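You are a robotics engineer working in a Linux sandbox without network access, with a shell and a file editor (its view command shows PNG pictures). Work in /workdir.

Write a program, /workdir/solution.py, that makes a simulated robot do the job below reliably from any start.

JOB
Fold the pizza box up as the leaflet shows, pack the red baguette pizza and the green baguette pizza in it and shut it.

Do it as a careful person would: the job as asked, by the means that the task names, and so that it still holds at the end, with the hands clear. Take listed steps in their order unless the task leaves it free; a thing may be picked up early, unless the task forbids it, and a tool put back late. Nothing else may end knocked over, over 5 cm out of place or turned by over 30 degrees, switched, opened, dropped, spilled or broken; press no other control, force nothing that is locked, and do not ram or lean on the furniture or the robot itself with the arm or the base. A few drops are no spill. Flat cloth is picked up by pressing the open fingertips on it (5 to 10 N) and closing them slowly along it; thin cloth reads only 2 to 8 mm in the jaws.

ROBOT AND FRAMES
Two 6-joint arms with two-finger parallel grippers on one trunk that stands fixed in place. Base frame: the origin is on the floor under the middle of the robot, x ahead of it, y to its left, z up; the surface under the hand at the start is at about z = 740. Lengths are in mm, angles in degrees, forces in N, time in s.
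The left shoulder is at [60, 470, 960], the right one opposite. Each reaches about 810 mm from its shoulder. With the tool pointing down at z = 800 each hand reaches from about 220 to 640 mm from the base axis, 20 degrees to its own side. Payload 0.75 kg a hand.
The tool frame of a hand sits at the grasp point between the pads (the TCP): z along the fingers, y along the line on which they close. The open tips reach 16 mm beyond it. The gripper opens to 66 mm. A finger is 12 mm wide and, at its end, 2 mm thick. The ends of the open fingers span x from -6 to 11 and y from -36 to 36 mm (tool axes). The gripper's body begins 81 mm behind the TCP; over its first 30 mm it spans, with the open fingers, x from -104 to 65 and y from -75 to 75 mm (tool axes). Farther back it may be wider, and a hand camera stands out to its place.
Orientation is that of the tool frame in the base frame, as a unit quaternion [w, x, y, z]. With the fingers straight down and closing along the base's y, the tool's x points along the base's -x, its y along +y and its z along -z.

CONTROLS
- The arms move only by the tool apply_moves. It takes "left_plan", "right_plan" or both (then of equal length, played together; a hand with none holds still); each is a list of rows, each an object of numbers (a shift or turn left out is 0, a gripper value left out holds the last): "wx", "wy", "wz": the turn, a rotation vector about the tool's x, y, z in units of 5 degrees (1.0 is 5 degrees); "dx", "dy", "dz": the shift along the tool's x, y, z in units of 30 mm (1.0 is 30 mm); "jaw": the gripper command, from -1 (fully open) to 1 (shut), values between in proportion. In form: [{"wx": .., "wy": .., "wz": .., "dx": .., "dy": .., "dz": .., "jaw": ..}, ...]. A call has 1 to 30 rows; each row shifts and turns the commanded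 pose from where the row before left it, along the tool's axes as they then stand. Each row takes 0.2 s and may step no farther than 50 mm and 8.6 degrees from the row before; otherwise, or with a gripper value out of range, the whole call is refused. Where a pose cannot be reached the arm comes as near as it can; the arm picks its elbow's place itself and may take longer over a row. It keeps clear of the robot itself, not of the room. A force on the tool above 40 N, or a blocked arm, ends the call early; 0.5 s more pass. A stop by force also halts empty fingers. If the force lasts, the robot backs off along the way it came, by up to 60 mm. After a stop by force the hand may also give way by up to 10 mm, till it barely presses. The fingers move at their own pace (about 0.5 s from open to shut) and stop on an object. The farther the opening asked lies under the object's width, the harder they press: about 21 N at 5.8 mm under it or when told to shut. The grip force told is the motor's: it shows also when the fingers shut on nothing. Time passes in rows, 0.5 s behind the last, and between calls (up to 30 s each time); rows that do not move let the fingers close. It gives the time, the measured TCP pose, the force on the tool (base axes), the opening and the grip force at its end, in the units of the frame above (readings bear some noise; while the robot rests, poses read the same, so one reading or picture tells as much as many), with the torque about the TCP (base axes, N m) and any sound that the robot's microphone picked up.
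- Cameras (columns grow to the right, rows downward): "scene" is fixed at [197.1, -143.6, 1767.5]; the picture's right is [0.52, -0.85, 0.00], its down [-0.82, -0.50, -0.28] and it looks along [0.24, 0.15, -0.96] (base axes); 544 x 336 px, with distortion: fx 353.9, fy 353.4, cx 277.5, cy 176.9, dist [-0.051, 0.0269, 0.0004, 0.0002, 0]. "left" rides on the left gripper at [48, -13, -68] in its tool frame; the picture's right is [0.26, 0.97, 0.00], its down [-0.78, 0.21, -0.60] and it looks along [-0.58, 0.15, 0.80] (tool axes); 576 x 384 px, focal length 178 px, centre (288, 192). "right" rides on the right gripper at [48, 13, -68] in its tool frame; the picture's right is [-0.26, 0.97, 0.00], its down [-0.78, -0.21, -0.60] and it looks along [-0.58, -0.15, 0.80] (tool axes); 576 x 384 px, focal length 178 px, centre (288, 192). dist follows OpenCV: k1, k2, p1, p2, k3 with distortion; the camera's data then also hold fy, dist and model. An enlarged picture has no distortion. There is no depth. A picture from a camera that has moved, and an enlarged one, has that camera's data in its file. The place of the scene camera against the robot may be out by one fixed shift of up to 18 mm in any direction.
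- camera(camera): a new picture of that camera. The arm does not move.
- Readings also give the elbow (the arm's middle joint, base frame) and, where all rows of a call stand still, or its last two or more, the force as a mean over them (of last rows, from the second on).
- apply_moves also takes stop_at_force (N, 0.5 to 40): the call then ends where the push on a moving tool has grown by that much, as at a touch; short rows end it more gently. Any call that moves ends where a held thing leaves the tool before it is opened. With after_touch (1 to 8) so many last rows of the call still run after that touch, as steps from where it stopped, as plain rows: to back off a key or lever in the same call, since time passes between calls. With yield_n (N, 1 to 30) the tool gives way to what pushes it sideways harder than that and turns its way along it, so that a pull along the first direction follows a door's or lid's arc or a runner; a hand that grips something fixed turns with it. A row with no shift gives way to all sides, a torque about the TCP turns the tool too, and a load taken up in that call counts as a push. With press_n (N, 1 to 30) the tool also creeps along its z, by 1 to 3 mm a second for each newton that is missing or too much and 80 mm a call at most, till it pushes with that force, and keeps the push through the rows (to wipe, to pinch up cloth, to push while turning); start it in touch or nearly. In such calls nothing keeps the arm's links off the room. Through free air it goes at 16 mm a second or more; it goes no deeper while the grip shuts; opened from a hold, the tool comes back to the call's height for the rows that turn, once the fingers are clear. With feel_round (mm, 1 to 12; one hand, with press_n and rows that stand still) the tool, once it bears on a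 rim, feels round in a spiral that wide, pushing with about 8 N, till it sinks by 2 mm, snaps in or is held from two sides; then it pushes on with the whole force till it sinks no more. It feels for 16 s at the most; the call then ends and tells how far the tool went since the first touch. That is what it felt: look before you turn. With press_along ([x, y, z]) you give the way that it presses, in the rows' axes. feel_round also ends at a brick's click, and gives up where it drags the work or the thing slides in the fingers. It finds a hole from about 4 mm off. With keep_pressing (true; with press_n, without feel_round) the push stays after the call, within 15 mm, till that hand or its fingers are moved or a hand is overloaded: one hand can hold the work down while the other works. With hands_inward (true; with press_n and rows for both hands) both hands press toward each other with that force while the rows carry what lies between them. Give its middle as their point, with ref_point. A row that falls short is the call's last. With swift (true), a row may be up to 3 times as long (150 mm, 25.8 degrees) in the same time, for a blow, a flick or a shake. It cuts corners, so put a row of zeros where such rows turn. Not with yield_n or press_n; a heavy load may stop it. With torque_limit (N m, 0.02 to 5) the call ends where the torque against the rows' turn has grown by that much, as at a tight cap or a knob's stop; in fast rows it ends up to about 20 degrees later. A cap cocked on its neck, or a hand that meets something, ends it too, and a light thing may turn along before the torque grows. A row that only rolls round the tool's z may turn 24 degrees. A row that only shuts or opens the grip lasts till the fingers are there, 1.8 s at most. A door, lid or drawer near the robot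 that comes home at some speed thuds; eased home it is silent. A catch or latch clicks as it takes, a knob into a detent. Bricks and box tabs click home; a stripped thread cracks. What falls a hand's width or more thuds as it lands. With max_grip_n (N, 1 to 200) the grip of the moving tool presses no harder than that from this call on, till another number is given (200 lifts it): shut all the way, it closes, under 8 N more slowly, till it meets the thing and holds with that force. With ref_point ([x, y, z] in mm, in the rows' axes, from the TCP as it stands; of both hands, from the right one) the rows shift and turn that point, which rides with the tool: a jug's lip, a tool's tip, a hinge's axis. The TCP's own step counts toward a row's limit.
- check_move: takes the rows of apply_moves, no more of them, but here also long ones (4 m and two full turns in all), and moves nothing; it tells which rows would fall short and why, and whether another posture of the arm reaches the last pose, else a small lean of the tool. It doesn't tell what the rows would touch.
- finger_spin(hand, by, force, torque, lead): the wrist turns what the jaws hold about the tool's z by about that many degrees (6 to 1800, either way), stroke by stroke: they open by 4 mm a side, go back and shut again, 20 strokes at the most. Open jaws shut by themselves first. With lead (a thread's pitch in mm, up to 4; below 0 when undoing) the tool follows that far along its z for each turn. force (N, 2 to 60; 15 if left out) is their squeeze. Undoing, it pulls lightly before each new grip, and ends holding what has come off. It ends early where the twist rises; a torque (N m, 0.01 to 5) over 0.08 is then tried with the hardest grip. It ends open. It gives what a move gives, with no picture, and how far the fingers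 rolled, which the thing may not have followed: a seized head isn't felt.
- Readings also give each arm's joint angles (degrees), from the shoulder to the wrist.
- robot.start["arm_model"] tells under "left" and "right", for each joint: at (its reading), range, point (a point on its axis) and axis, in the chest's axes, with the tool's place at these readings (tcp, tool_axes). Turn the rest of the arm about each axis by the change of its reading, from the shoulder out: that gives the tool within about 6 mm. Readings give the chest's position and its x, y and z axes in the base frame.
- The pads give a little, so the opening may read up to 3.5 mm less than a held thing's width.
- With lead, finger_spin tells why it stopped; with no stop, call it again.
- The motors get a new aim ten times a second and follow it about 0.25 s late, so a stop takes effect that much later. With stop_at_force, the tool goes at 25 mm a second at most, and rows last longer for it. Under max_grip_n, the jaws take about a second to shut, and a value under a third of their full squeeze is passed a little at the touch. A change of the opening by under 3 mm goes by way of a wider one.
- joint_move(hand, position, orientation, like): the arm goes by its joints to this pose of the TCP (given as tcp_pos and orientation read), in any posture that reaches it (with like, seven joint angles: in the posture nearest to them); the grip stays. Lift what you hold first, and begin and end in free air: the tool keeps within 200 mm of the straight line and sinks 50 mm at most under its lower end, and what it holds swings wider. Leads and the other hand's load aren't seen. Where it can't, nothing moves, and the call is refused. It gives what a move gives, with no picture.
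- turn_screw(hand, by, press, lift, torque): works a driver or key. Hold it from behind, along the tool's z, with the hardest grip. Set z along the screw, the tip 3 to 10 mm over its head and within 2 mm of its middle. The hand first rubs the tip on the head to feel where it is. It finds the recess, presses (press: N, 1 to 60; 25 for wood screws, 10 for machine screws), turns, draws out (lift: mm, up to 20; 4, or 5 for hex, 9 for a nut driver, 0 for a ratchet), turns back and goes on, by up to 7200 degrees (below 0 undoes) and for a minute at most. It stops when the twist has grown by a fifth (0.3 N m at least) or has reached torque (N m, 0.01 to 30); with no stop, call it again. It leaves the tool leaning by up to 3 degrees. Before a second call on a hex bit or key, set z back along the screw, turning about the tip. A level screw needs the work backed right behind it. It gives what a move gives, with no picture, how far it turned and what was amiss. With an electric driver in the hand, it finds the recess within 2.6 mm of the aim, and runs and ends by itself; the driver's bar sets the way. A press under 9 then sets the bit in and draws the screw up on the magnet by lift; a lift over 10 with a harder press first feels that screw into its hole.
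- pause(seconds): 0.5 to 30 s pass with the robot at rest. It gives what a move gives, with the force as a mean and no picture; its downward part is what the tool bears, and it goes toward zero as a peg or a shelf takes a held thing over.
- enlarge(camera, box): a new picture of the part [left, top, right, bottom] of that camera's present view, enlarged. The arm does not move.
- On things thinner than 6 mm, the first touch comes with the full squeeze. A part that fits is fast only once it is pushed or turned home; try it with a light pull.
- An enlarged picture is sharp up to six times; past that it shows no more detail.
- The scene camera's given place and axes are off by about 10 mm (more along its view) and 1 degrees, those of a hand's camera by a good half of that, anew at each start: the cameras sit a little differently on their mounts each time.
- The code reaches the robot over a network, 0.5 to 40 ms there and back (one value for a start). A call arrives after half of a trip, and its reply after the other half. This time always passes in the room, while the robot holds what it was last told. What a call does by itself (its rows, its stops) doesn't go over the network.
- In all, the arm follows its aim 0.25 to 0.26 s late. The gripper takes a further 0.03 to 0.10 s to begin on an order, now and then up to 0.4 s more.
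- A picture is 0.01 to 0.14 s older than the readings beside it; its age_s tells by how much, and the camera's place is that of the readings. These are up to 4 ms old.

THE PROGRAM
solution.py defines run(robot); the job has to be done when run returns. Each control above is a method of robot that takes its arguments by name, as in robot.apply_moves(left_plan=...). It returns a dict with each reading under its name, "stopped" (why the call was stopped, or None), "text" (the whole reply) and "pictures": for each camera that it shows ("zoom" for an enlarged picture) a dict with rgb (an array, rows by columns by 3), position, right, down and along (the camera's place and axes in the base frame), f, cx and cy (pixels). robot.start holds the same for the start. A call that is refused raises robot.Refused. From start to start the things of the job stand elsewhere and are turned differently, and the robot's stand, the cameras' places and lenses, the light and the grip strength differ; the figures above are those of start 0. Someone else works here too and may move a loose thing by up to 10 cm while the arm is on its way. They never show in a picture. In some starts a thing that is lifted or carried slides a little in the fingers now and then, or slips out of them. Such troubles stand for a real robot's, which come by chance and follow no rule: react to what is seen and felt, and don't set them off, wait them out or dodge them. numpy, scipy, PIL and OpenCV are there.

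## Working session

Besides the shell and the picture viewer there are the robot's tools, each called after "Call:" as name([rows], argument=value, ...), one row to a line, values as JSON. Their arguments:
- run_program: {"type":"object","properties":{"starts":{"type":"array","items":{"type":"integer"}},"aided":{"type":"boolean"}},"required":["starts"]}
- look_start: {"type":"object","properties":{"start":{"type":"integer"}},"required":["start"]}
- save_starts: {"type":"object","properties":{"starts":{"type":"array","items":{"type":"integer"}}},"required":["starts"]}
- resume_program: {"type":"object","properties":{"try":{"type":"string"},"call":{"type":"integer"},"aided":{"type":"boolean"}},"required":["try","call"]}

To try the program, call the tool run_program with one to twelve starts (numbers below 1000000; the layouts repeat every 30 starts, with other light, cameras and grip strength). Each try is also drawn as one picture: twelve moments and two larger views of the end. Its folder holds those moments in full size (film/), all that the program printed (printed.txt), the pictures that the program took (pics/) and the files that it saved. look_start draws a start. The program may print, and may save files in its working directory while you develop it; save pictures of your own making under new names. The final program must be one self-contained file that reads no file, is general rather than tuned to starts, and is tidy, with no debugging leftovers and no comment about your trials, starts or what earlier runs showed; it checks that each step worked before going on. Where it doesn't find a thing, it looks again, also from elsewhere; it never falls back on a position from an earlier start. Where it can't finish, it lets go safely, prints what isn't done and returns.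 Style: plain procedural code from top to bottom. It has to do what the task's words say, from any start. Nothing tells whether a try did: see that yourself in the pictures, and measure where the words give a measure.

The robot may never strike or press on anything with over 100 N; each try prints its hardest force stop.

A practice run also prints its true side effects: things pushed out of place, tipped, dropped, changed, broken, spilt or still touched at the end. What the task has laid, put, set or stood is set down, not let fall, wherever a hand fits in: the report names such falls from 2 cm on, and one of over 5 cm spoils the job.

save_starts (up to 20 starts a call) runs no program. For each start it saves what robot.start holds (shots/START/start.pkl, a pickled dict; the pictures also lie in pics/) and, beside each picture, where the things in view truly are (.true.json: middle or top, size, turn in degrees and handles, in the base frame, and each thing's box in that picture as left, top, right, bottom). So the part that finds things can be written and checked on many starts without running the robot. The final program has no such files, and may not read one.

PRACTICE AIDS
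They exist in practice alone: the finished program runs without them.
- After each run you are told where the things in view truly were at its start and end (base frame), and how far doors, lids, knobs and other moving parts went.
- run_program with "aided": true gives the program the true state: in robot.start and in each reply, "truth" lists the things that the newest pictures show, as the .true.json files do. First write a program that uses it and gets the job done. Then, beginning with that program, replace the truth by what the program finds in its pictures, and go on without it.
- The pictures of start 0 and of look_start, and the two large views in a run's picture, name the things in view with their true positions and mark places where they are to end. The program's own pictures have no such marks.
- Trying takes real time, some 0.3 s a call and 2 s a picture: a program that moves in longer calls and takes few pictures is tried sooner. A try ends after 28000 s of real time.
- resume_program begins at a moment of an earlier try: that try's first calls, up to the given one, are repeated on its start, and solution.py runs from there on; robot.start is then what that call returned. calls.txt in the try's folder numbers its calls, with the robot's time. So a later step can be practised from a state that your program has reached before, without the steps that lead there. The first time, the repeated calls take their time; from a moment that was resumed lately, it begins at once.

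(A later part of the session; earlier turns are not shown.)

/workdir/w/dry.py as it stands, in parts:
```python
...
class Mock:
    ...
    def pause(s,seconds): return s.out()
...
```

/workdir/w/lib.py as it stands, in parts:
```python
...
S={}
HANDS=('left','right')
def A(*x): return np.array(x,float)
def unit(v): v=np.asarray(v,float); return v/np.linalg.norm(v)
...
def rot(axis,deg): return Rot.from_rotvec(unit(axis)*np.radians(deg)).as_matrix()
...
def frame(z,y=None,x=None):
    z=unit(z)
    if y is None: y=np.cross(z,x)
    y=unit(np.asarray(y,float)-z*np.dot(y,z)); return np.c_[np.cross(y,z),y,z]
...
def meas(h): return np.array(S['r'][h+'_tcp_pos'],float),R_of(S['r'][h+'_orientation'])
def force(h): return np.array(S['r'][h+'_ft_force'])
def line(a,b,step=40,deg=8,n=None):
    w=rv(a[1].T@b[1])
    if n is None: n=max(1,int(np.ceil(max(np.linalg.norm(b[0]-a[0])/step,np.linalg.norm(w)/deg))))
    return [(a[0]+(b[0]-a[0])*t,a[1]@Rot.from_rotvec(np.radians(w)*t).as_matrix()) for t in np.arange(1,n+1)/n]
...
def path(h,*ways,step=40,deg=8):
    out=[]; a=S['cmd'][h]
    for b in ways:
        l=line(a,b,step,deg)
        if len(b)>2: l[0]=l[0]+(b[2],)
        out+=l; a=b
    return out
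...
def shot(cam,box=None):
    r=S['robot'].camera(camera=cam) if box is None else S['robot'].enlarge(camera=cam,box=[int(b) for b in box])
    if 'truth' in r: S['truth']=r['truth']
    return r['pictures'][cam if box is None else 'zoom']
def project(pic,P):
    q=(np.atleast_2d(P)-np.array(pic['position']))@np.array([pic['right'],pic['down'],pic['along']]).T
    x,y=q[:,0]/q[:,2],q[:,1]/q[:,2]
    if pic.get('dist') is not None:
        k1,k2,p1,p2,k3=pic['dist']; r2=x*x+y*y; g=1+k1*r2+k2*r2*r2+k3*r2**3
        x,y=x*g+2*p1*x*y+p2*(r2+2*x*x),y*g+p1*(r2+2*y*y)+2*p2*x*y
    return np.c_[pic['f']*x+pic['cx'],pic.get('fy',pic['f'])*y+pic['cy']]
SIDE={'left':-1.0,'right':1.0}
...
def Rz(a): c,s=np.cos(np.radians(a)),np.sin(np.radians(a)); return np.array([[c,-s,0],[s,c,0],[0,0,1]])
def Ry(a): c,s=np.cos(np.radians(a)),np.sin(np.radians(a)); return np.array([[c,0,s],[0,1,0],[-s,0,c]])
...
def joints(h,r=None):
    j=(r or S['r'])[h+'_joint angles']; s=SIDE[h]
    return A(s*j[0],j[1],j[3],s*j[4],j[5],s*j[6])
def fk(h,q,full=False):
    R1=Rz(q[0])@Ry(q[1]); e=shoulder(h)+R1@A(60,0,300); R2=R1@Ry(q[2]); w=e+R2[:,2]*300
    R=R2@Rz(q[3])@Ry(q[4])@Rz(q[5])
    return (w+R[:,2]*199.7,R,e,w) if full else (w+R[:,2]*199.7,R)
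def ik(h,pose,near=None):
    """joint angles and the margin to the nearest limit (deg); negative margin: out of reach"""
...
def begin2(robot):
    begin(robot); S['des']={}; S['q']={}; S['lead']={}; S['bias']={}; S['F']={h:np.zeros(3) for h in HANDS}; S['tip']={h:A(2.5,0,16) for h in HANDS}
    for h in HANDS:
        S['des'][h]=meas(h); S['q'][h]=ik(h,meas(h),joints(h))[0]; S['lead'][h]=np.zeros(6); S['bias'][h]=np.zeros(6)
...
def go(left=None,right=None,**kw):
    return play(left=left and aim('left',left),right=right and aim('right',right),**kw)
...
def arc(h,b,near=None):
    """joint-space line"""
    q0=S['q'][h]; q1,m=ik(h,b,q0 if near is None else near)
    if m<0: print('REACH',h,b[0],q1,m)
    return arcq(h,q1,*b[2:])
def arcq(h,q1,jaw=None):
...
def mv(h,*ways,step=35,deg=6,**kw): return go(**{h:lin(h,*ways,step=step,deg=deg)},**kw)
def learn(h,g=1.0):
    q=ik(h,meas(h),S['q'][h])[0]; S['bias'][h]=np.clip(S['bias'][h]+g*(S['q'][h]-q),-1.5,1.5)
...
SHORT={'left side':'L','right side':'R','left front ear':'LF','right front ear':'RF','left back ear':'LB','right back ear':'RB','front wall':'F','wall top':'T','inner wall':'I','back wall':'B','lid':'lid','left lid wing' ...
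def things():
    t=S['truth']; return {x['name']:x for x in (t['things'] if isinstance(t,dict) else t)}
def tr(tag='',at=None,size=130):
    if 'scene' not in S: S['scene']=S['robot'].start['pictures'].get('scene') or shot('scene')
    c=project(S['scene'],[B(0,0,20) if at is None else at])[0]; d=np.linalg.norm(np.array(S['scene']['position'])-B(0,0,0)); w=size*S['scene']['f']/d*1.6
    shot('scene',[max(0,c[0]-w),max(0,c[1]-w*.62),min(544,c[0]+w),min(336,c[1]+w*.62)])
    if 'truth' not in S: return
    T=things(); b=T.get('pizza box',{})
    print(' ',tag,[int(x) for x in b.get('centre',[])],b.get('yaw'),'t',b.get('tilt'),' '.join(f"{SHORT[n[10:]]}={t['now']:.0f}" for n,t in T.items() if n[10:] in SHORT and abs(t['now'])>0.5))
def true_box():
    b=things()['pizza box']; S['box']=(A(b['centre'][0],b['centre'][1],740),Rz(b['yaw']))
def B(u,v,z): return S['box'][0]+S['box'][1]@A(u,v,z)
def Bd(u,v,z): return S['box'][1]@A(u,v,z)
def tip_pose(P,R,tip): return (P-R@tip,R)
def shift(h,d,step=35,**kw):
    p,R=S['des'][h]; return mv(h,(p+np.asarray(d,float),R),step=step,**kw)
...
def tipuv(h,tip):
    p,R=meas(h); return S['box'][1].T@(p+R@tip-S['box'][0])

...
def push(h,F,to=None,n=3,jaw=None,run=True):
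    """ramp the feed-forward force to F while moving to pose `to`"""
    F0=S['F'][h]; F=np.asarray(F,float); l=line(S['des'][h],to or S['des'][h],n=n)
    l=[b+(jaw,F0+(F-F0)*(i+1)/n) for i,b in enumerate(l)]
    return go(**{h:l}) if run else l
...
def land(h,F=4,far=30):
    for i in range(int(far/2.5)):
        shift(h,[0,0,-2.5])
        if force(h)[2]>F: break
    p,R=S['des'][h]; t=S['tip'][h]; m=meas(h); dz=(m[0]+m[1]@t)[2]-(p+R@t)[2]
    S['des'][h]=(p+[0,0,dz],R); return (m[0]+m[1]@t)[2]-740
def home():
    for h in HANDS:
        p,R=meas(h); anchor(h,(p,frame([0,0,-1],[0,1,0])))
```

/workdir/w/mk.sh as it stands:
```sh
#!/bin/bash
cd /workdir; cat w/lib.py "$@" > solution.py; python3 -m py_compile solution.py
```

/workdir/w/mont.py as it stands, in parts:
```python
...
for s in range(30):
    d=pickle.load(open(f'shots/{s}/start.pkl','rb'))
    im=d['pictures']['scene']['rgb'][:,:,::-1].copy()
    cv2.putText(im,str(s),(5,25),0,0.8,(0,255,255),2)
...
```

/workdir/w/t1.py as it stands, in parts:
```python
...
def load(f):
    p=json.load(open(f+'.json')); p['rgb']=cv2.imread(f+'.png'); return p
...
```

```bash
cd /workdir; cat > w/e8.py <<'EOF'
def main(robot):
    begin2(robot); S['truth']=robot.start['truth']; true_box(); home()
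    Rh=frame(Bd(0.2,1.1,-1),y=Bd(1,0,0))
    if Rh[2,0]>0: Rh=Rh@Rz(180)
    hold=lambda z: tip_pose(B(-10,-30,z),Rh,A(6,0,16))
    go(right=arc('right',hold(80)+(0,)))
    mv('right',hold(14)); learn('right'); land('right'); push('right',[0,0,-30],n=4)
    tilt=14
    Rl=rot(Bd(0,-1,0),tilt)@frame(Bd(0,0,-1),x=Bd(0,-1,0))
    sg=-np.sign(Rl[:,1]@Bd(1,0,0)); tip=A(2.5,sg*33,16); S['tip']['left']=tip
    L=lambda u,z: tip_pose(B(u,0,z),Rl,tip)
    f=lambda: (S['box'][1].T@force('left')).round(1).tolist()
    for Fn in (12,21):
        go(left=arc('left',L(-156,30)))
        mv('left',L(-156,8)); learn('left'); z0=land('left')
        push('left',[0,0,-5],n=1)
        go(left=push('left',Bd(6,0,-5),L(-144,z0),n=4,run=False))
        go(left=push('left',Bd(Fn,0,-4),n=3,run=False),right=push('right',Bd(-Fn*0.7,0,-30),n=3,run=False))
        u0=tipuv('left',tip)[0]; ok=True
        for a in (4,8,11,14,17,20,24,28,34,42):
            c,s=np.cos(np.radians(a)),np.sin(np.radians(a)); F=min(Fn,7/s)
            go(left=push('left',Bd(F,0,3),L(u0+53*(1-c),z0+53*s),n=2,run=False),right=push('right',Bd(-F*.7,0,-30),n=2,run=False)); print(a,tipuv('left',tip),f(),end=''); tr('',B(-100,0,0),130)
            if things()['pizza box left side']['now']<3 and a>8: ok=False; break
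        go(left=push('left',[0,0,0],n=2,run=False),right=push('right',Bd(0,0,-30),n=2,run=False))
        if ok: break
        shift('left',Bd(-25,0,0))
    if not ok: return
    for a in (60,90,110,130,150):
        c,s=np.cos(np.radians(a)),np.sin(np.radians(a))
        if a<=90: mv('left',L(u0+53*(1-c),z0+35),step=8)
        else: mv('left',L(u0+53,z0+35),L(u0+53-40*c,z0+40*s),step=8)
        print('fold',tipuv('left',tip),f(),end=''); tr('',B(-100,0,0),130)
        mv('left',L(u0+53,z0+35),L(u0-5,z0+30),step=10) if a>90 else mv('left',L(u0-10,z0+8),step=8)
        tr('free',B(-100,0,0),130)
    robot.pause(seconds=20); tr('later')
EOF
w/mk.sh w/e8.py; python3 w/dry.py 19
```

```text
19 | calls | 49 | t | 41.5 | ok
```

Call:
run_program(starts=[19], aided=true)

```text
start 19: the program ran to its end; ended at 42 s after 46 calls; force stops 0; side effects: pizza box is still touched; picture: runs/021_start19/film.png
truly, at the start (base frame, mm): pizza box middle [433.0, 90.0, 741.0], turned 4.0 degrees; red baguette pizza middle [528.0, -293.0, 761.0], turned -67.0 degrees; pizza box inside top [433.0, 91.0, 743.0], turned 4.0 degrees; green baguette pizza middle [504.0, -229.0, 761.0], turned -72.0 degrees; pizza box left side middle [315.0, 81.0, 741.0], turned to 0.0 degrees (shut 90.0, open 0.0); pizza box left front ear middle [324.0, -41.0, 741.0], turned to -0.0 degrees (shut 90.0, open 0.0); pizza box left back ear middle [306.0, 203.0, 741.0], turned to 0.0 degrees (shut 90.0, open 0.0); pizza box front wall middle [442.0, -33.0, 741.0], turned to -0.0 degrees (shut 90.0, open 0.0); pizza box back wall middle [424.0, 213.0, 741.0], turned to -0.0 degrees (shut 90.0, open 0.0); pizza box wall top middle [444.0, -63.0, 741.0], turned to -0.0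 degrees (shut 90.0, open 0.0); pizza box inner wall middle [446.0, -92.0, 741.0], turned to -0.0 degrees (shut 90.0, open 0.0); pizza box right side middle [551.0, 98.0, 741.0], turned to 0.0 degrees (shut 90.0, open 0.0); pizza box right front ear middle [560.0, -24.0, 741.0], turned to -0.0 degrees (shut 90.0, open 0.0); pizza box right back ear middle [542.0, 220.0, 741.0], turned to 0.0 degrees (shut 90.0, open 0.0); pizza box left lid wing middle [307.0, 326.0, 741.0], turned to 0.0 degrees (shut 90.0, open 0.0); pizza box lid middle [415.0, 330.0, 741.0], turned to 0.0 degrees (shut 90.0, open 0.0)
truly, at the end (base frame, mm): pizza box middle [448.0, 91.0, 741.0], turned 4.0 degrees; red baguette pizza middle [528.0, -293.0, 761.0], turned -67.0 degrees; pizza box inside top [448.0, 93.0, 743.0], turned 4.0 degrees; green baguette pizza middle [504.0, -229.0, 761.0], turned -72.0 degrees; pizza box left side middle [330.0, 83.0, 742.0], turned to 1.0 degrees (shut 90.0, open 0.0); pizza box front wall middle [456.0, -32.0, 742.0], turned to 0.3 degrees (shut 90.0, open 0.0); pizza box wall top middle [458.0, -62.0, 742.0], turned to -0.0 degrees (shut 90.0, open 0.0); pizza box left front ear middle [339.0, -39.0, 742.0], turned to 0.3 degrees (shut 90.0, open 0.0); pizza box left back ear middle [322.0, 205.0, 742.0], turned to 0.5 degrees (shut 90.0, open 0.0); pizza box inner wall middle [460.0, -91.0, 742.0], turned to -0.0 degrees (shut 90.0, open 0.0); pizza box right side middle [566.0, 99.0, 742.0], turned to 0.2 degrees (shut 90.0, open 0.0); pizza box back wall middle [440.0, 214.0, 742.0], turned to 0.2 degrees (shut 90.0, open 0.0); pizza box right front ear middle [574.0, -24.0, 742.0], turned to 0.3 degrees (shut 90.0, open 0.0); pizza box right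 back ear middle [558.0, 221.0, 742.0], turned to 0.3 degrees (shut 90.0, open 0.0); pizza box left lid wing middle [324.0, 328.0, 742.0], turned to 0.0 degrees (shut 90.0, open 0.0); pizza box lid middle [432.0, 332.0, 742.0], turned to -0.3 degrees (shut 90.0, open 0.0)
truly, parts that move: pizza box left side turns from 90 (shut) to 0 (open) degrees: 0 at the start, 0 to 10.4 on the way, 1 at the end; pizza box left front ear turns from 90 (shut) to 0 (open) degrees: -0 at the start, -0 to 0.3 on the way, 0.3 at the end; pizza box left back ear turns from 90 (shut) to 0 (open) degrees: 0 at the start, 0 to 0.5 on the way, 0.5 at the end; pizza box front wall turns from 90 (shut) to 0 (open) degrees: -0 at the start, -0 to 0.3 on the way, 0.3 at the end; pizza box back wall turns from 90 (shut) to 0 (open) degrees: -0 at the start, -0 to 0.3 on the way, 0.2 at the end; pizza box wall top turns from 90 (shut) to 0 (open) degrees: -0 at the start, -0 to -0 on the way, -0 at the end; pizza box inner wall turns from 90 (shut) to 0 (open) degrees: -0 at the start, -0 to -0 on the way, -0 at the end; pizza box right side turns from 90 (shut) to 0 (open) degrees: 0 at the start, 0 to 0.2 on the way, 0.2 at the end
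4 [-143.1    0.3    1.7] [-13.5, -0.7, -2.8]   [433, 90, 741] 4.0 t 0 L=2
8 [-142.7    0.1    4.6] [-13.2, 1.3, -3.0]   [433, 90, 741] 4.0 t 0 L=5
11 [-142.4    0.1    7.5] [-11.9, 0.7, -4.1]   [433, 90, 741] 4.0 t 0 L=8
14 [-142.    -0.1   10. ] [-12.0, 0.8, -4.2]   [433, 90, 741] 4.0 t 0 L=10
17 [-112.4    6.2   20.8] [0.8, 0.3, -0.8]   [433, 90, 741] 4.0 t 0 
4 [-133.3    1.6    1.8] [-16.8, -0.7, -5.9]   [443, 90, 741] 4.0 t 0 L=1
8 [-87.1  15.2  16.6] [1.6, 1.0, -1.4]   [448, 91, 741] 4.0 t 0 L=1
11 [-78.6  17.6  20.7] [0.3, -1.6, -1.3]   [448, 91, 741] 4.0 t 0 L=1
```

```bash
cd /workdir
cat > w/lay.py <<'EOF'
import json,numpy as np,cv2
def T(s):
    T={}
    for c in ['scene','left','right']:
        for t in json.load(open(f'/workdir/shots/{s}/pics/000_{c}.true.json'))['things']: T[t['name']]=t
    return T
if __name__=='__main__':
    names=set()
    for s in range(30):
        t=T(s); b=t['pizza box']; names|={n for n in t if 'pizza' not in n}
        g=lambda n: (t[n]['centre'][0],t[n]['centre'][1],t[n].get('yaw')) if n in t else None
        print(s,g('pizza box'),'board',g('serving board'),'nap',g('red napkin') and g('red napkin')[:2],'cloth',g('yellow dish cloth') and g('yellow dish cloth')[:2])
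    print(names)
EOF
python3 w/lay.py | sed 's/\.0//g'
```

```text
0 (417, 54, 12) board (445, -256, 98) nap (386, -502) cloth (614, -503)
1 (397, 144, -18) board (486, -186, 88) nap None cloth None
2 (354, 122, -10) board (564, -144, -84) nap (336, -402) cloth None
3 (385, 139, 23) board (451, -164, 89) nap None cloth None
4 (350, 154, 17) board (514, -169, 112) nap None cloth None
5 (336, -21, -2) board (349, -329, 102) nap (336, -552) cloth (564, -553)
6 (484, 218, -5) board (374, -109, 2) nap (386, -352) cloth None
7 (454, 203, 0) board (359, -115, 60) nap (336, -352) cloth (564, -353)
8 (409, 123, -4) board (451, -223, -2) nap (386, -452) cloth None
9 (494, 224, 12) board (399, -121, 85) nap (386, -352) cloth None
10 (375, 142, 12) board (426, -154, -91) nap None cloth None
11 (393, 154, -21) board (480, -168, 75) nap (336, -402) cloth None
12 (377, 116, -8) board (387, -205, 81) nap (386, -452) cloth (614, -453)
13 (483, 198, -6) board None nap (386, -352) cloth None
14 (380, 130, 35) board (358, -188, 96) nap (336, -402) cloth None
15 (362, 83, 6) board (547, -184, 119) nap None cloth None
16 (396, 220, 18) board (492, -121, 7) nap (336, -352) cloth None
17 (348, 57, -12) board (404, -251, 89) nap (336, -502) cloth None
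18 (335, 122, 5) board (354, -185, 80) nap None cloth None
19 (433, 90, 4) board None nap None cloth None
20 (514, 245, -17) board (396, -99, 93) nap None cloth None
21 (493, 181, -18) board None nap None cloth None
22 (382, 96, 2) board None nap None cloth None
23 (368, 83, 25) board (505, -257, 121) nap None cloth None
24 (373, 101, -18) board None nap None cloth None
25 (361, 79, -14) board (527, -304, 50) nap (336, -552) cloth None
26 (356, 86, 18) board (507, -220, -80) nap None cloth None
27 (476, 216, -18) board None nap None cloth None
28 (427, 247, -8) board (407, -128, 92) nap (386, -352) cloth None
29 (426, 96, -13) board (543, -284, 72) nap (386, -502) cloth None
{'yellow dish cloth', 'red napkin', 'divider', 'divider stand', 'serving board'}
```

```bash
cd /workdir; cat > w/top.py <<'EOF'
import pickle,numpy as np,cv2,sys
sys.path.insert(0,'w'); from lib import project
o=[]
for s in map(int,sys.argv[1:]):
    p=pickle.load(open(f'shots/{s}/start.pkl','rb'))['pictures']['scene']
    X,Y=np.meshgrid(np.arange(900,100,-4.),np.arange(900,-600,-4.),indexing='ij')
    uv=project(p,np.c_[X.ravel(),Y.ravel(),np.full(X.size,740.)]).reshape(*X.shape,2).astype(np.float32)
    im=cv2.remap(np.ascontiguousarray(p['rgb'][...,::-1]),uv[...,0],uv[...,1],cv2.INTER_LINEAR)
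    for x in (200,300,400,600): cv2.line(im,(0,(900-x)//4),(6,(900-x)//4),(0,255,255)); cv2.line(im,(368,(900-x)//4),(374,(900-x)//4),(0,255,255))
    cv2.line(im,(225,190),(225,200),(0,255,255)); cv2.putText(im,str(s),(8,14),0,.5,(0,255,255)); o.append(im)
while len(o)%4: o.append(o[0]*0)
cv2.imwrite('w/t.png',np.vstack([np.hstack(o[i:i+4]) for i in range(0,len(o),4)]))
EOF
python3 w/top.py 0 1 2 3 4 5 6 7 8 9 10 13 15 19 20 22 24 26 28 29
```

```text
(no output)
```

View /workdir/w/t.png

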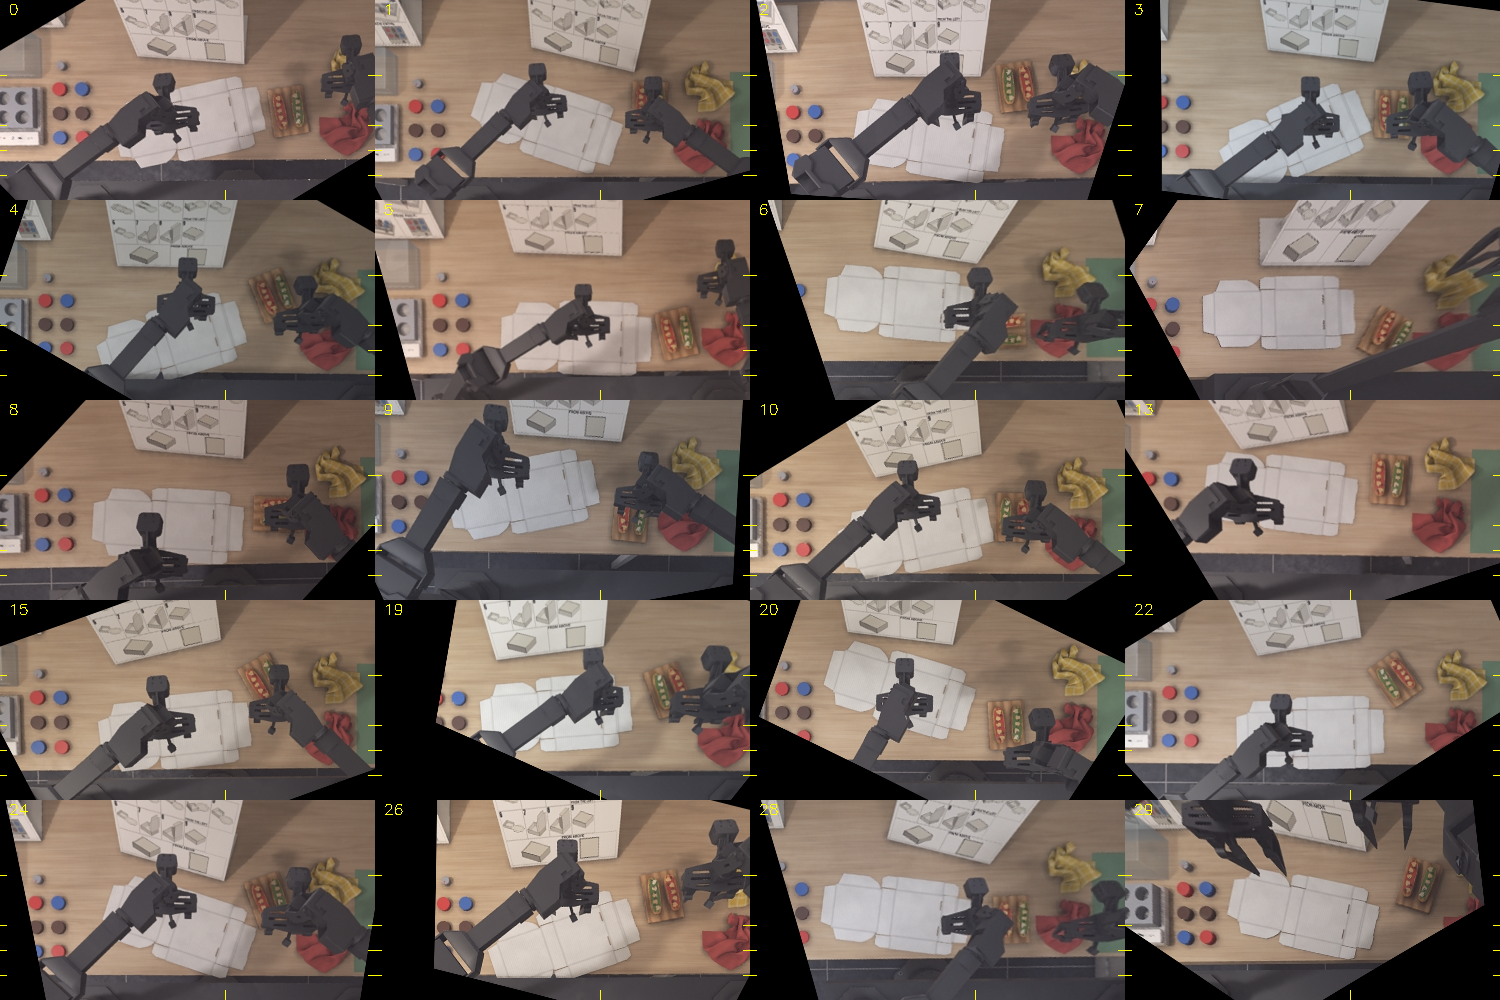

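```bash
cd /workdir
cat >> w/lib.py <<'EOF'
def ang(n): return things()['pizza box '+{v:k for k,v in SHORT.items()}[n]]['now']
def fb(h): return (S['box'][1].T@force(h)).round(1).tolist()
def hold(h,u,v,lean,F=28):
    """closed fingers press on the card; lean = box-frame direction of the tool"""
    R=frame(Bd(*lean),x=[0,0,-1]); S['tip'][h]=A(8,0,16)
    P=lambda z: tip_pose(B(u,v,z),R,S['tip'][h])
    go(**{h:arc(h,P(90)+(0,))}); mv(h,P(12)); learn(h); land(h); push(h,[0,0,-F],n=4)
def unhold(h):
    push(h,[0,0,0],n=2); shift(h,[0,0,90])
def hook(d,tilt,h,xs=None):
    """open finger whose inner face looks along box direction d; returns R and tip"""
    d=unit(Bd(*d)); z=d*np.sin(np.radians(tilt))-A(0,0,1)*np.cos(np.radians(tilt)); R=frame(z,y=d)
    if xs is not None and R[:,0]@Bd(*xs)<0: R=R@Rz(180)
    return R,-np.sign(R[:,1]@d)
EOF
cat > w/e9.py <<'EOF'
def main(robot):
    begin2(robot); S['truth']=robot.start['truth']; true_box(); home()
    hold('left',-40,-30,(0.2,-0.8,-1))
    h='right'; R,sg=hook((0,1,0),14,h,(-1,0,0)); tip=A(2.5,sg*33,16); S['tip'][h]=tip
    P=lambda v,z: tip_pose(B(-116,v,z),R,tip); at=B(-116,-100,10)
    go(right=arc(h,P(-164,40)+(66,))); mv(h,P(-164,8)); learn(h); z0=land(h); push(h,[0,0,-5],n=1)
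    push(h,Bd(0,7,-4),P(-152,z0),n=4); v0=tipuv(h,tip)[1]; print(z0,tipuv(h,tip),fb(h))
    for a in (8,16,24,32,40,50):
        c,s=np.cos(np.radians(a)),np.sin(np.radians(a))
        push(h,Bd(0,7*c,1-4*s),P(v0+60*(1-c),z0+60*s),n=2); print(a,tipuv(h,tip),fb(h),end=''); tr('',at,100)
    push(h,[0,0,0],n=2); shift(h,Bd(0,-12,-25),step=5); shift(h,Bd(0,-20,0)); tr('free',at,100)
    R,sg=hook((0,1,0),50,h,(-1,0,0)); tip=A(2.5,sg*33,16); S['tip'][h]=tip
    P=lambda v,z,u=-130: tip_pose(B(u,v,z),R,tip)
    shift(h,[0,0,30]); go(right=arc(h,P(-165,40))); mv(h,P(-160,8)); learn(h); z0=land(h); push(h,[0,0,-3],n=1)
    for v in (-130,-110,-100,-94,-88,-82):
        push(h,Bd(0,3 if v<-105 else 6,-4),P(v,z0),n=3); print(v,tipuv(h,tip),fb(h),end=''); tr('',at,100)
    for a in (15,25,35,50):
        c,s=np.cos(np.radians(a)),np.sin(np.radians(a))
        push(h,Bd(3*s,3,4),P(-84,z0+38*s,-91.5-38*c),n=3); print(a,tipuv(h,tip),fb(h),end=''); tr('',at,100)
    push(h,[0,0,0],n=2); shift(h,Bd(-8,0,-18),step=5); shift(h,Bd(-10,-70,0)); tr('free',at,100)
EOF
w/mk.sh w/e9.py; python3 w/dry.py 22
```

```text
22 | calls | 69 | t | 55.7 | ok
```

Call:
run_program(starts=[22], aided=true)

```text
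start 22: the program ran to its end; ended at 58 s after 68 calls; force stops 1, the hardest at 40 N; side effects: pizza box is still touched; picture: runs/022_start22/film.png
truly, at the start (base frame, mm): pizza box middle [382.0, 96.0, 741.0], turned 2.0 degrees; red baguette pizza middle [612.0, -184.0, 761.0], turned -52.0 degrees; pizza box inside top [382.0, 98.0, 743.0], turned 2.0 degrees; green baguette pizza middle [573.0, -129.0, 761.0], turned -57.0 degrees; pizza box left back ear middle [260.0, 215.0, 741.0], turned to 0.0 degrees (shut 90.0, open 0.0); pizza box left side middle [264.0, 92.0, 741.0], turned to -0.0 degrees (shut 90.0, open 0.0); pizza box back wall middle [378.0, 219.0, 741.0], turned to -0.0 degrees (shut 90.0, open 0.0); pizza box left lid wing middle [267.0, 337.0, 741.0], turned to 0.0 degrees (shut 90.0, open 0.0); pizza box lid middle [375.0, 337.0, 741.0], turned to 0.0 degrees (shut 90.0, open 0.0); pizza box right back ear middle [496.0, 222.0, 741.0], turned to 0.0 degrees (shut 90.0, open 0.0); pizza box right side middle [500.0, 99.0, 741.0], turned to 0.0 degrees (shut 90.0, open 0.0); pizza box left front ear middle [267.0, -30.0, 741.0], turned to -0.0 degrees (shut 90.0, open 0.0); pizza box front wall middle [385.0, -27.0, 741.0], turned to -0.0 degrees (shut 90.0, open 0.0); pizza box wall top middle [386.0, -57.0, 741.0], turned to -0.0 degrees (shut 90.0, open 0.0); pizza box right lid wing middle [483.0, 344.0, 741.0], turned to 0.0 degrees (shut 90.0, open 0.0); pizza box inner wall middle [387.0, -87.0, 741.0], turned to -0.0 degrees (shut 90.0, open 0.0)
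truly, at the end (base frame, mm): pizza box middle [416.0, 126.0, 742.0], turned -18.0 degrees; red baguette pizza middle [612.0, -184.0, 761.0], turned -52.0 degrees; pizza box inside top [416.0, 127.0, 743.0], turned -18.0 degrees; green baguette pizza middle [573.0, -129.0, 761.0], turned -57.0 degrees; pizza box front wall middle [377.0, 8.0, 742.0], turned to 0.0 degrees (shut 90.0, open 0.0); pizza box left front ear middle [265.0, 46.0, 742.0], turned to 0.5 degrees (shut 90.0, open 0.0); pizza box wall top middle [368.0, -20.0, 742.0], turned to 0.0 degrees (shut 90.0, open 0.0); pizza box inner wall middle [359.0, -48.0, 742.0], turned to -0.0 degrees (shut 90.0, open 0.0); pizza box left side middle [303.0, 162.0, 742.0], turned to 0.1 degrees (shut 90.0, open 0.0); pizza box right front ear middle [490.0, -28.0, 742.0], turned to 0.1 degrees (shut 90.0, open 0.0); pizza box right side middle [528.0, 89.0, 742.0], turned to 0.1 degrees (shut 90.0, open 0.0); pizza box back wall middle [454.0, 243.0, 742.0], turned to -0.0 degrees (shut 90.0, open 0.0); pizza box left back ear middle [341.0, 279.0, 742.0], turned to 0.2 degrees (shut 90.0, open 0.0); pizza box right back ear middle [566.0, 205.0, 742.0], turned to 0.2 degrees (shut 90.0, open 0.0); pizza box lid middle [491.0, 355.0, 741.0], turned to 0.0 degrees (shut 90.0, open 0.0); pizza box left lid wing middle [389.0, 392.0, 742.0], turned to 0.1 degrees (shut 90.0, open 0.0)
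truly, parts that move: pizza box left back ear turns from 90 (shut) to 0 (open) degrees: 0 at the start, 0 to 0.2 on the way, 0.2 at the end; pizza box left side turns from 90 (shut) to 0 (open) degrees: -0 at the start, -0 to 0.1 on the way, 0.1 at the end; pizza box back wall turns from 90 (shut) to 0 (open) degrees: -0 at the start, -0 to -0 on the way, -0 at the end; pizza box left lid wing turns from 90 (shut) to 0 (open) degrees: 0 at the start, 0 to 0.1 on the way, 0.1 at the end; pizza box lid turns from 90 (shut) to 0 (open) degrees: 0 at the start, 0 to 0 on the way, 0 at the end; pizza box right back ear turns from 90 (shut) to 0 (open) degrees: 0 at the start, 0 to 0.2 on the way, 0.2 at the end; pizza box right side turns from 90 (shut) to 0 (open) degrees: 0 at the start, 0 to 0.1 on the way, 0.1 at the end; pizza box left front ear turns from 90 (shut) to 0 (open) degrees: -0 at the start, -0 to 5 on the way, 0.5 at the end
-0.7702380630854577 [-121.8 -145.1   -0.3] [-0.6, -3.2, 2.0]
8 [-121.3 -144.7    3.8] [-2.1, -8.3, -0.9]   [382, 95, 741] 2.0 t 0 LF=4
16 [-120.7 -132.6   17.8] [0.1, 0.2, -1.9]   [382, 95, 741] 2.0 t 0 
24 [-119.9 -130.4   24.6] [-0.3, 0.2, -1.6]   [382, 96, 741] 2.0 t 0 
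32 [-120.5 -127.3   30.4] [-0.7, 0.1, -2.5]   [382, 96, 741] 2.0 t 0 
40 [-119.9 -122.9   38.9] [-0.3, -0.1, -0.9]   [382, 96, 741] 2.0 t 0 
50 [-119.3 -117.1   46.1] [-1.1, -2.7, -0.2]   [382, 96, 741] 2.0 t 0 
  free [382, 96, 741] 2.0 t 0 
STOP stopped in row 3 (right hand): the force on the tool passed its limit at 40 N (the readings are from after the stop); the commanded pose is now the measured one
-130 [-128.1 -155.4   -5.5] [-0.9, -0.9, 2.8]   [382, 96, 741] 2.0 t 0 
-110 [-132.7 -107.3   -2.1] [-1.3, -2.8, 1.2]   [403, 119, 741] -10.0 t 0 LF=3
-100 [-135.3  -94.     0.2] [-1.3, -3.2, 1.0]   [408, 122, 741] -14.0 t 0 LF=5
-94 [-135.6  -87.5    0.1] [-1.0, -2.9, 0.1]   [411, 124, 741] -15.0 t 0 LF=5
-88 [-135.6  -81.4    0.7] [-1.4, -2.5, 2.2]   [414, 125, 741] -17.0 t 0 LF=5
-82 [-133.9  -73.9    3.2] [-1.7, -1.6, 1.5]   [416, 126, 742] -18.0 t 0 LF=1
15 [-127.9  -74.4   19.3] [0.8, 1.8, -2.0]   [416, 126, 742] -18.0 t 0 LF=1
25 [-124.8  -76.9   22.8] [0.1, 0.9, -1.9]   [416, 126, 742] -18.0 t 0 LF=1
35 [-119.1  -74.6   32.2] [0.6, 0.2, -1.1]   [416, 126, 742] -18.0 t 0 LF=1
50 [-110.5  -75.8   39.1] [-1.0, 0.4, -1.8]   [416, 126, 742] -18.0 t 0 LF=1
  free [416, 126, 742] -18.0 t 0
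```

View /workdir/runs/022_start22/film.png

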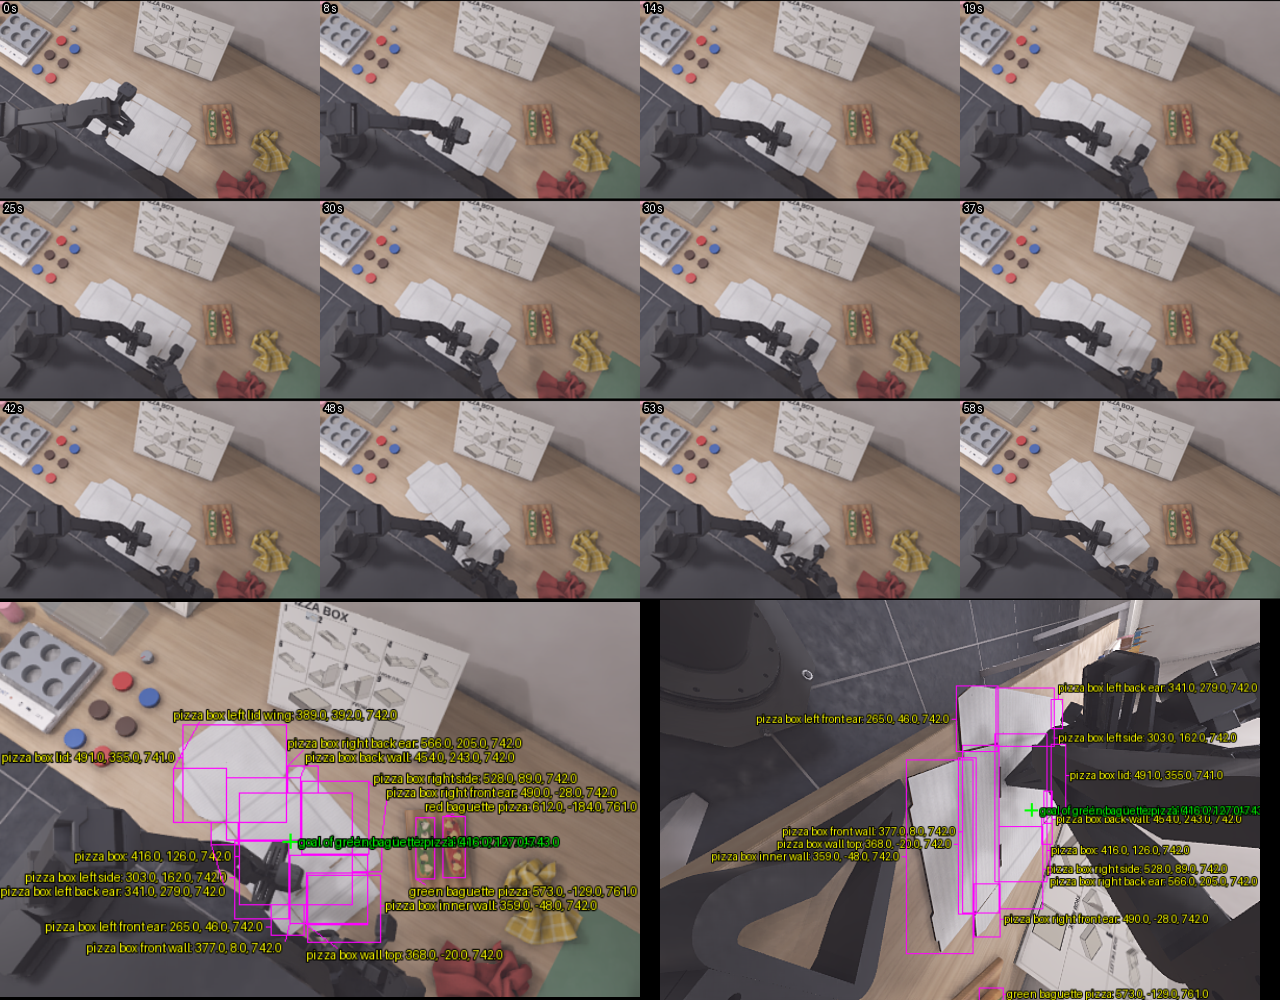

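```bash
cd /workdir; python3 - <<'EOF'
import pickle,numpy as np
L=pickle.load(open('runs/022_start22/log.pkl','rb'))
for c,r in L[:48]:
    print(r['time_s'],[(h,np.round(c[h][0]).astype(int).tolist(),r[h+'_tcp_pos'],r[h+'_ft_force']) for h in c],r['left_ft_force'] if 'left' not in c else '')
EOF
```

```text
7.5 [('left', [344, 69, 851], [342.0, 68.4, 847.5], [-0.5, 0.2, 0.8])] 
8.8 [('left', [348, 63, 778], [342.3, 68.9, 770.6], [-1.3, 1.6, 2.1])] 
9.6 [('left', [348, 63, 774], [343.6, 68.9, 766.7], [-1.1, 1.0, 2.4])] 
10.3 [('left', [348, 63, 772], [343.5, 68.5, 763.3], [-1.3, 0.8, 1.6])] 
11.0 [('left', [348, 63, 769], [344.0, 68.2, 762.1], [-1.1, 1.4, 1.5])] 
11.8 [('left', [348, 63, 767], [343.9, 67.7, 760.2], [-0.8, 2.0, 3.0])] 
12.5 [('left', [348, 63, 764], [344.1, 67.2, 759.9], [-2.9, 4.8, 9.3])] 
13.8 [('left', [335, 86, 736], [344.1, 67.8, 759.7], [1.5, -3.4, 18.9])] 
19.3 [('right', [272, -41, 808], [272.6, -43.7, 803.1], [0.2, 0.4, -0.4])] [2.2, -5.5, 19.9]
20.0 [('right', [272, -41, 776], [273.4, -43.5, 773.3], [0.6, 0.0, 1.1])] [3.3, -4.4, 20.1]
20.7 [('right', [272, -41, 772], [272.5, -43.3, 767.8], [0.4, -0.4, 1.6])] [2.8, -5.6, 19.5]
21.4 [('right', [272, -41, 769], [272.2, -43.2, 765.8], [-0.2, -0.3, 1.3])] [3.1, -5.8, 19.8]
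22.1 [('right', [272, -41, 767], [272.3, -43.4, 763.5], [0.4, 1.0, 1.0])] [2.9, -4.6, 20.2]
22.9 [('right', [272, -41, 764], [272.5, -43.3, 762.8], [-1.0, -1.7, 7.9])] [3.5, -4.9, 19.6]
23.6 [('right', [271, -43, 765], [272.3, -43.5, 762.8], [1.2, 3.1, 7.5])] [3.2, -6.5, 18.7]
24.9 [('right', [268, -15, 771], [266.4, -25.2, 763.4], [-0.5, -3.2, 2.0])] [2.2, -4.0, 19.8]
25.8 [('right', [269, -3, 791], [267.2, -24.5, 767.2], [-1.8, -8.4, -0.9])] [1.5, -2.5, 22.1]
26.7 [('right', [269, -1, 803], [267.1, -12.9, 781.8], [0.1, 0.2, -1.9])] [2.3, -4.1, 20.5]
27.6 [('right', [269, 0, 810], [267.9, -10.8, 788.7], [-0.3, 0.2, -1.6])] [2.6, -4.4, 21.1]
28.5 [('right', [269, 3, 816], [267.3, -7.7, 794.5], [-0.7, 0.1, -2.5])] [2.0, -4.8, 20.3]
29.5 [('right', [269, 7, 822], [267.6, -3.2, 802.9], [-0.3, -0.1, -0.9])] [2.7, -3.2, 20.1]
30.4 [('right', [268, 10, 821], [268.0, 2.6, 810.1], [-1.0, -2.7, -0.2])] [2.3, -3.9, 20.2]
31.3 [('right', [274, 5, 820], [268.4, 2.0, 811.3], [-0.6, -0.6, -0.4])] [3.2, -3.8, 20.3]
33.0 [('right', [275, -14, 787], [271.9, -14.9, 782.7], [0.3, 0.6, 1.0])] [1.8, -4.2, 20.1]
33.7 [('right', [277, -32, 796], [273.1, -35.7, 778.6], [2.0, 3.3, -0.9])] [1.9, -3.5, 20.2]
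34.5 [('right', [280, -28, 831], [273.9, -34.2, 810.6], [-0.3, -1.1, -0.4])] [1.5, -4.1, 20.4]
37.4 [('right', [264, -64, 825], [259.0, -66.1, 812.5], [1.2, 1.8, -1.6])] [2.1, -2.6, 20.2]
38.1 [('right', [262, -54, 788], [261.0, -60.5, 782.4], [-0.6, -1.3, 1.7])] [1.9, -3.7, 20.8]
38.8 [('right', [261, -53, 787], [261.1, -58.6, 781.8], [-1.3, -1.6, 1.2])] [2.1, -2.3, 20.8]
39.6 [('right', [261, -53, 785], [259.2, -58.0, 777.9], [-0.8, -0.8, 0.1])] [1.8, -4.0, 19.4]
40.3 [('right', [261, -53, 782], [258.6, -57.6, 776.5], [0.0, -1.0, 1.9])] [1.8, -4.3, 20.3]
41.0 [('right', [261, -53, 779], [258.6, -58.3, 774.3], [-0.5, -2.0, 1.3])] [1.2, -4.4, 21.5]
41.7 [('right', [261, -53, 777], [258.6, -58.4, 770.3], [-0.7, -1.2, 0.6])] [1.4, -4.1, 21.0]
42.4 [('right', [261, -53, 774], [258.8, -58.1, 769.8], [-3.7, -8.5, 7.7])] [1.1, -3.3, 20.1]
43.1 [('right', [261, -54, 777], [259.1, -58.2, 769.7], [-1.9, -2.8, 5.5])] [1.5, -4.3, 20.0]
44.2 [('right', [255, -22, 773], [262.0, -54.7, 770.0], [-0.9, -0.9, 2.8])] [-1.8, 1.9, 4.8]
45.3 [('right', [254, -2, 774], [254.7, -7.2, 773.6], [-1.2, -2.8, 1.2])] [0.4, 1.2, 0.7]
46.4 [('right', [251, 12, 777], [251.6, 5.9, 775.9], [-1.2, -3.2, 1.0])] [-0.1, -0.7, 0.7]
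47.5 [('right', [250, 18, 777], [251.2, 12.4, 775.8], [-0.9, -2.9, 0.1])] [0.5, 0.7, 0.8]
48.7 [('right', [250, 24, 777], [250.9, 18.5, 776.4], [-1.3, -2.5, 2.2])] [0.6, 1.1, 1.7]
49.8 [('right', [249, 30, 777], [252.4, 25.9, 778.9], [-1.6, -1.7, 1.5])] [0.3, -0.1, 0.1]
50.9 [('right', [262, 26, 803], [258.4, 25.0, 795.2], [0.7, 1.8, -2.0])] [0.2, 0.0, -0.2]
52.1 [('right', [268, 28, 812], [261.7, 22.8, 798.6], [0.1, 0.9, -1.9])] [0.3, 0.1, -0.1]
53.3 [('right', [274, 30, 820], [267.3, 25.0, 808.1], [0.6, 0.2, -1.1])] [0.8, 0.5, 0.9]
54.4 [('right', [283, 29, 828], [275.7, 24.2, 815.0], [-1.0, 0.4, -1.8])] [0.5, 0.6, 1.6]
55.3 [('right', [277, 25, 818], [276.2, 24.4, 815.1], [0.8, 0.2, -1.4])] [1.2, 0.0, 0.1]
56.6 [('right', [260, 19, 785], [264.7, 20.3, 790.2], [0.2, 0.7, 1.2])] [0.0, 0.0, 0.4]
57.7 [('right', [258, -51, 792], [257.6, -50.7, 784.8], [1.4, 1.5, -2.2])] [1.3, 0.7, 0.4]
```

```bash
cd /workdir
cat >> w/lib.py <<'EOF'
PARK={'left':(A(330,420,1000),frame([0,0,-1],[0,1,0])),'right':(A(330,-400,1000),frame([0,0,-1],[0,1,0]))}
EOF
cat > w/e10.py <<'EOF'
def main(robot):
    begin2(robot); S['truth']=robot.start['truth']; true_box(); home()
    go(left=arc('left',PARK['left']),right=arc('right',PARK['right']))
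    rng=np.random.default_rng(1); D=[('scene',shot('scene'),None,None)]
    for h in HANDS:
        P=[]
        while len(P)<24:
            az=rng.uniform(0,360); t=rng.uniform(0,55); z=Rz(az)@Ry(t)@A(0,0,-1)
            R=frame(z,x=Rz(rng.uniform(0,360))@A(1,0,0)); p=A(rng.uniform(260,500),S['box'][0][1]+rng.uniform(-220,220),rng.uniform(800,950))
            c=p+R@A(48,13*SIDE[h],-68); al=R@A(-.58,-.15*SIDE[h],.8)
            if al[2]>-0.6: continue
            g=c+al*(740-c[2])/al[2]; g=S['box'][1].T@(g-S['box'][0])
            if abs(g[0])>80 or not -120<g[1]<200: continue
            q,m=ik(h,(p,R)); cs=np.array([p+R@A(x,y,-81) for x in(-104,65) for y in (-75,75)])
            if m<10 or abs(q[3])>110 or abs(q[4])<15 or abs(q[5])>165 or cs[:,2].min()<830 or cs[:,0].max()>570 or cs[:,0].min()<200: continue
            P.append(q)
        q=S['q'][h]
        while P:
            q=P.pop(int(np.argmin([np.abs(q-a).max() for a in P]))); mid=fk(h,(q+S['q'][h])/2)
            go(**{h:arcq(h,q)+[fk(h,q)]})
            D.append((h,shot(h),joints(h),meas(h)))
        go(**{h:arc(h,PARK[h],near=np.zeros(6))})
    pickle.dump((D,S['truth'],S['box']),open('cal.pkl','wb'))
EOF
w/mk.sh w/e10.py; python3 w/dry.py 22 7 12
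```

```text
22 | calls | 105 | t | 131.0 | ok
7 | calls | 104 | t | 116.3 | ok
12 | calls | 103 | t | 119.4 | ok
```

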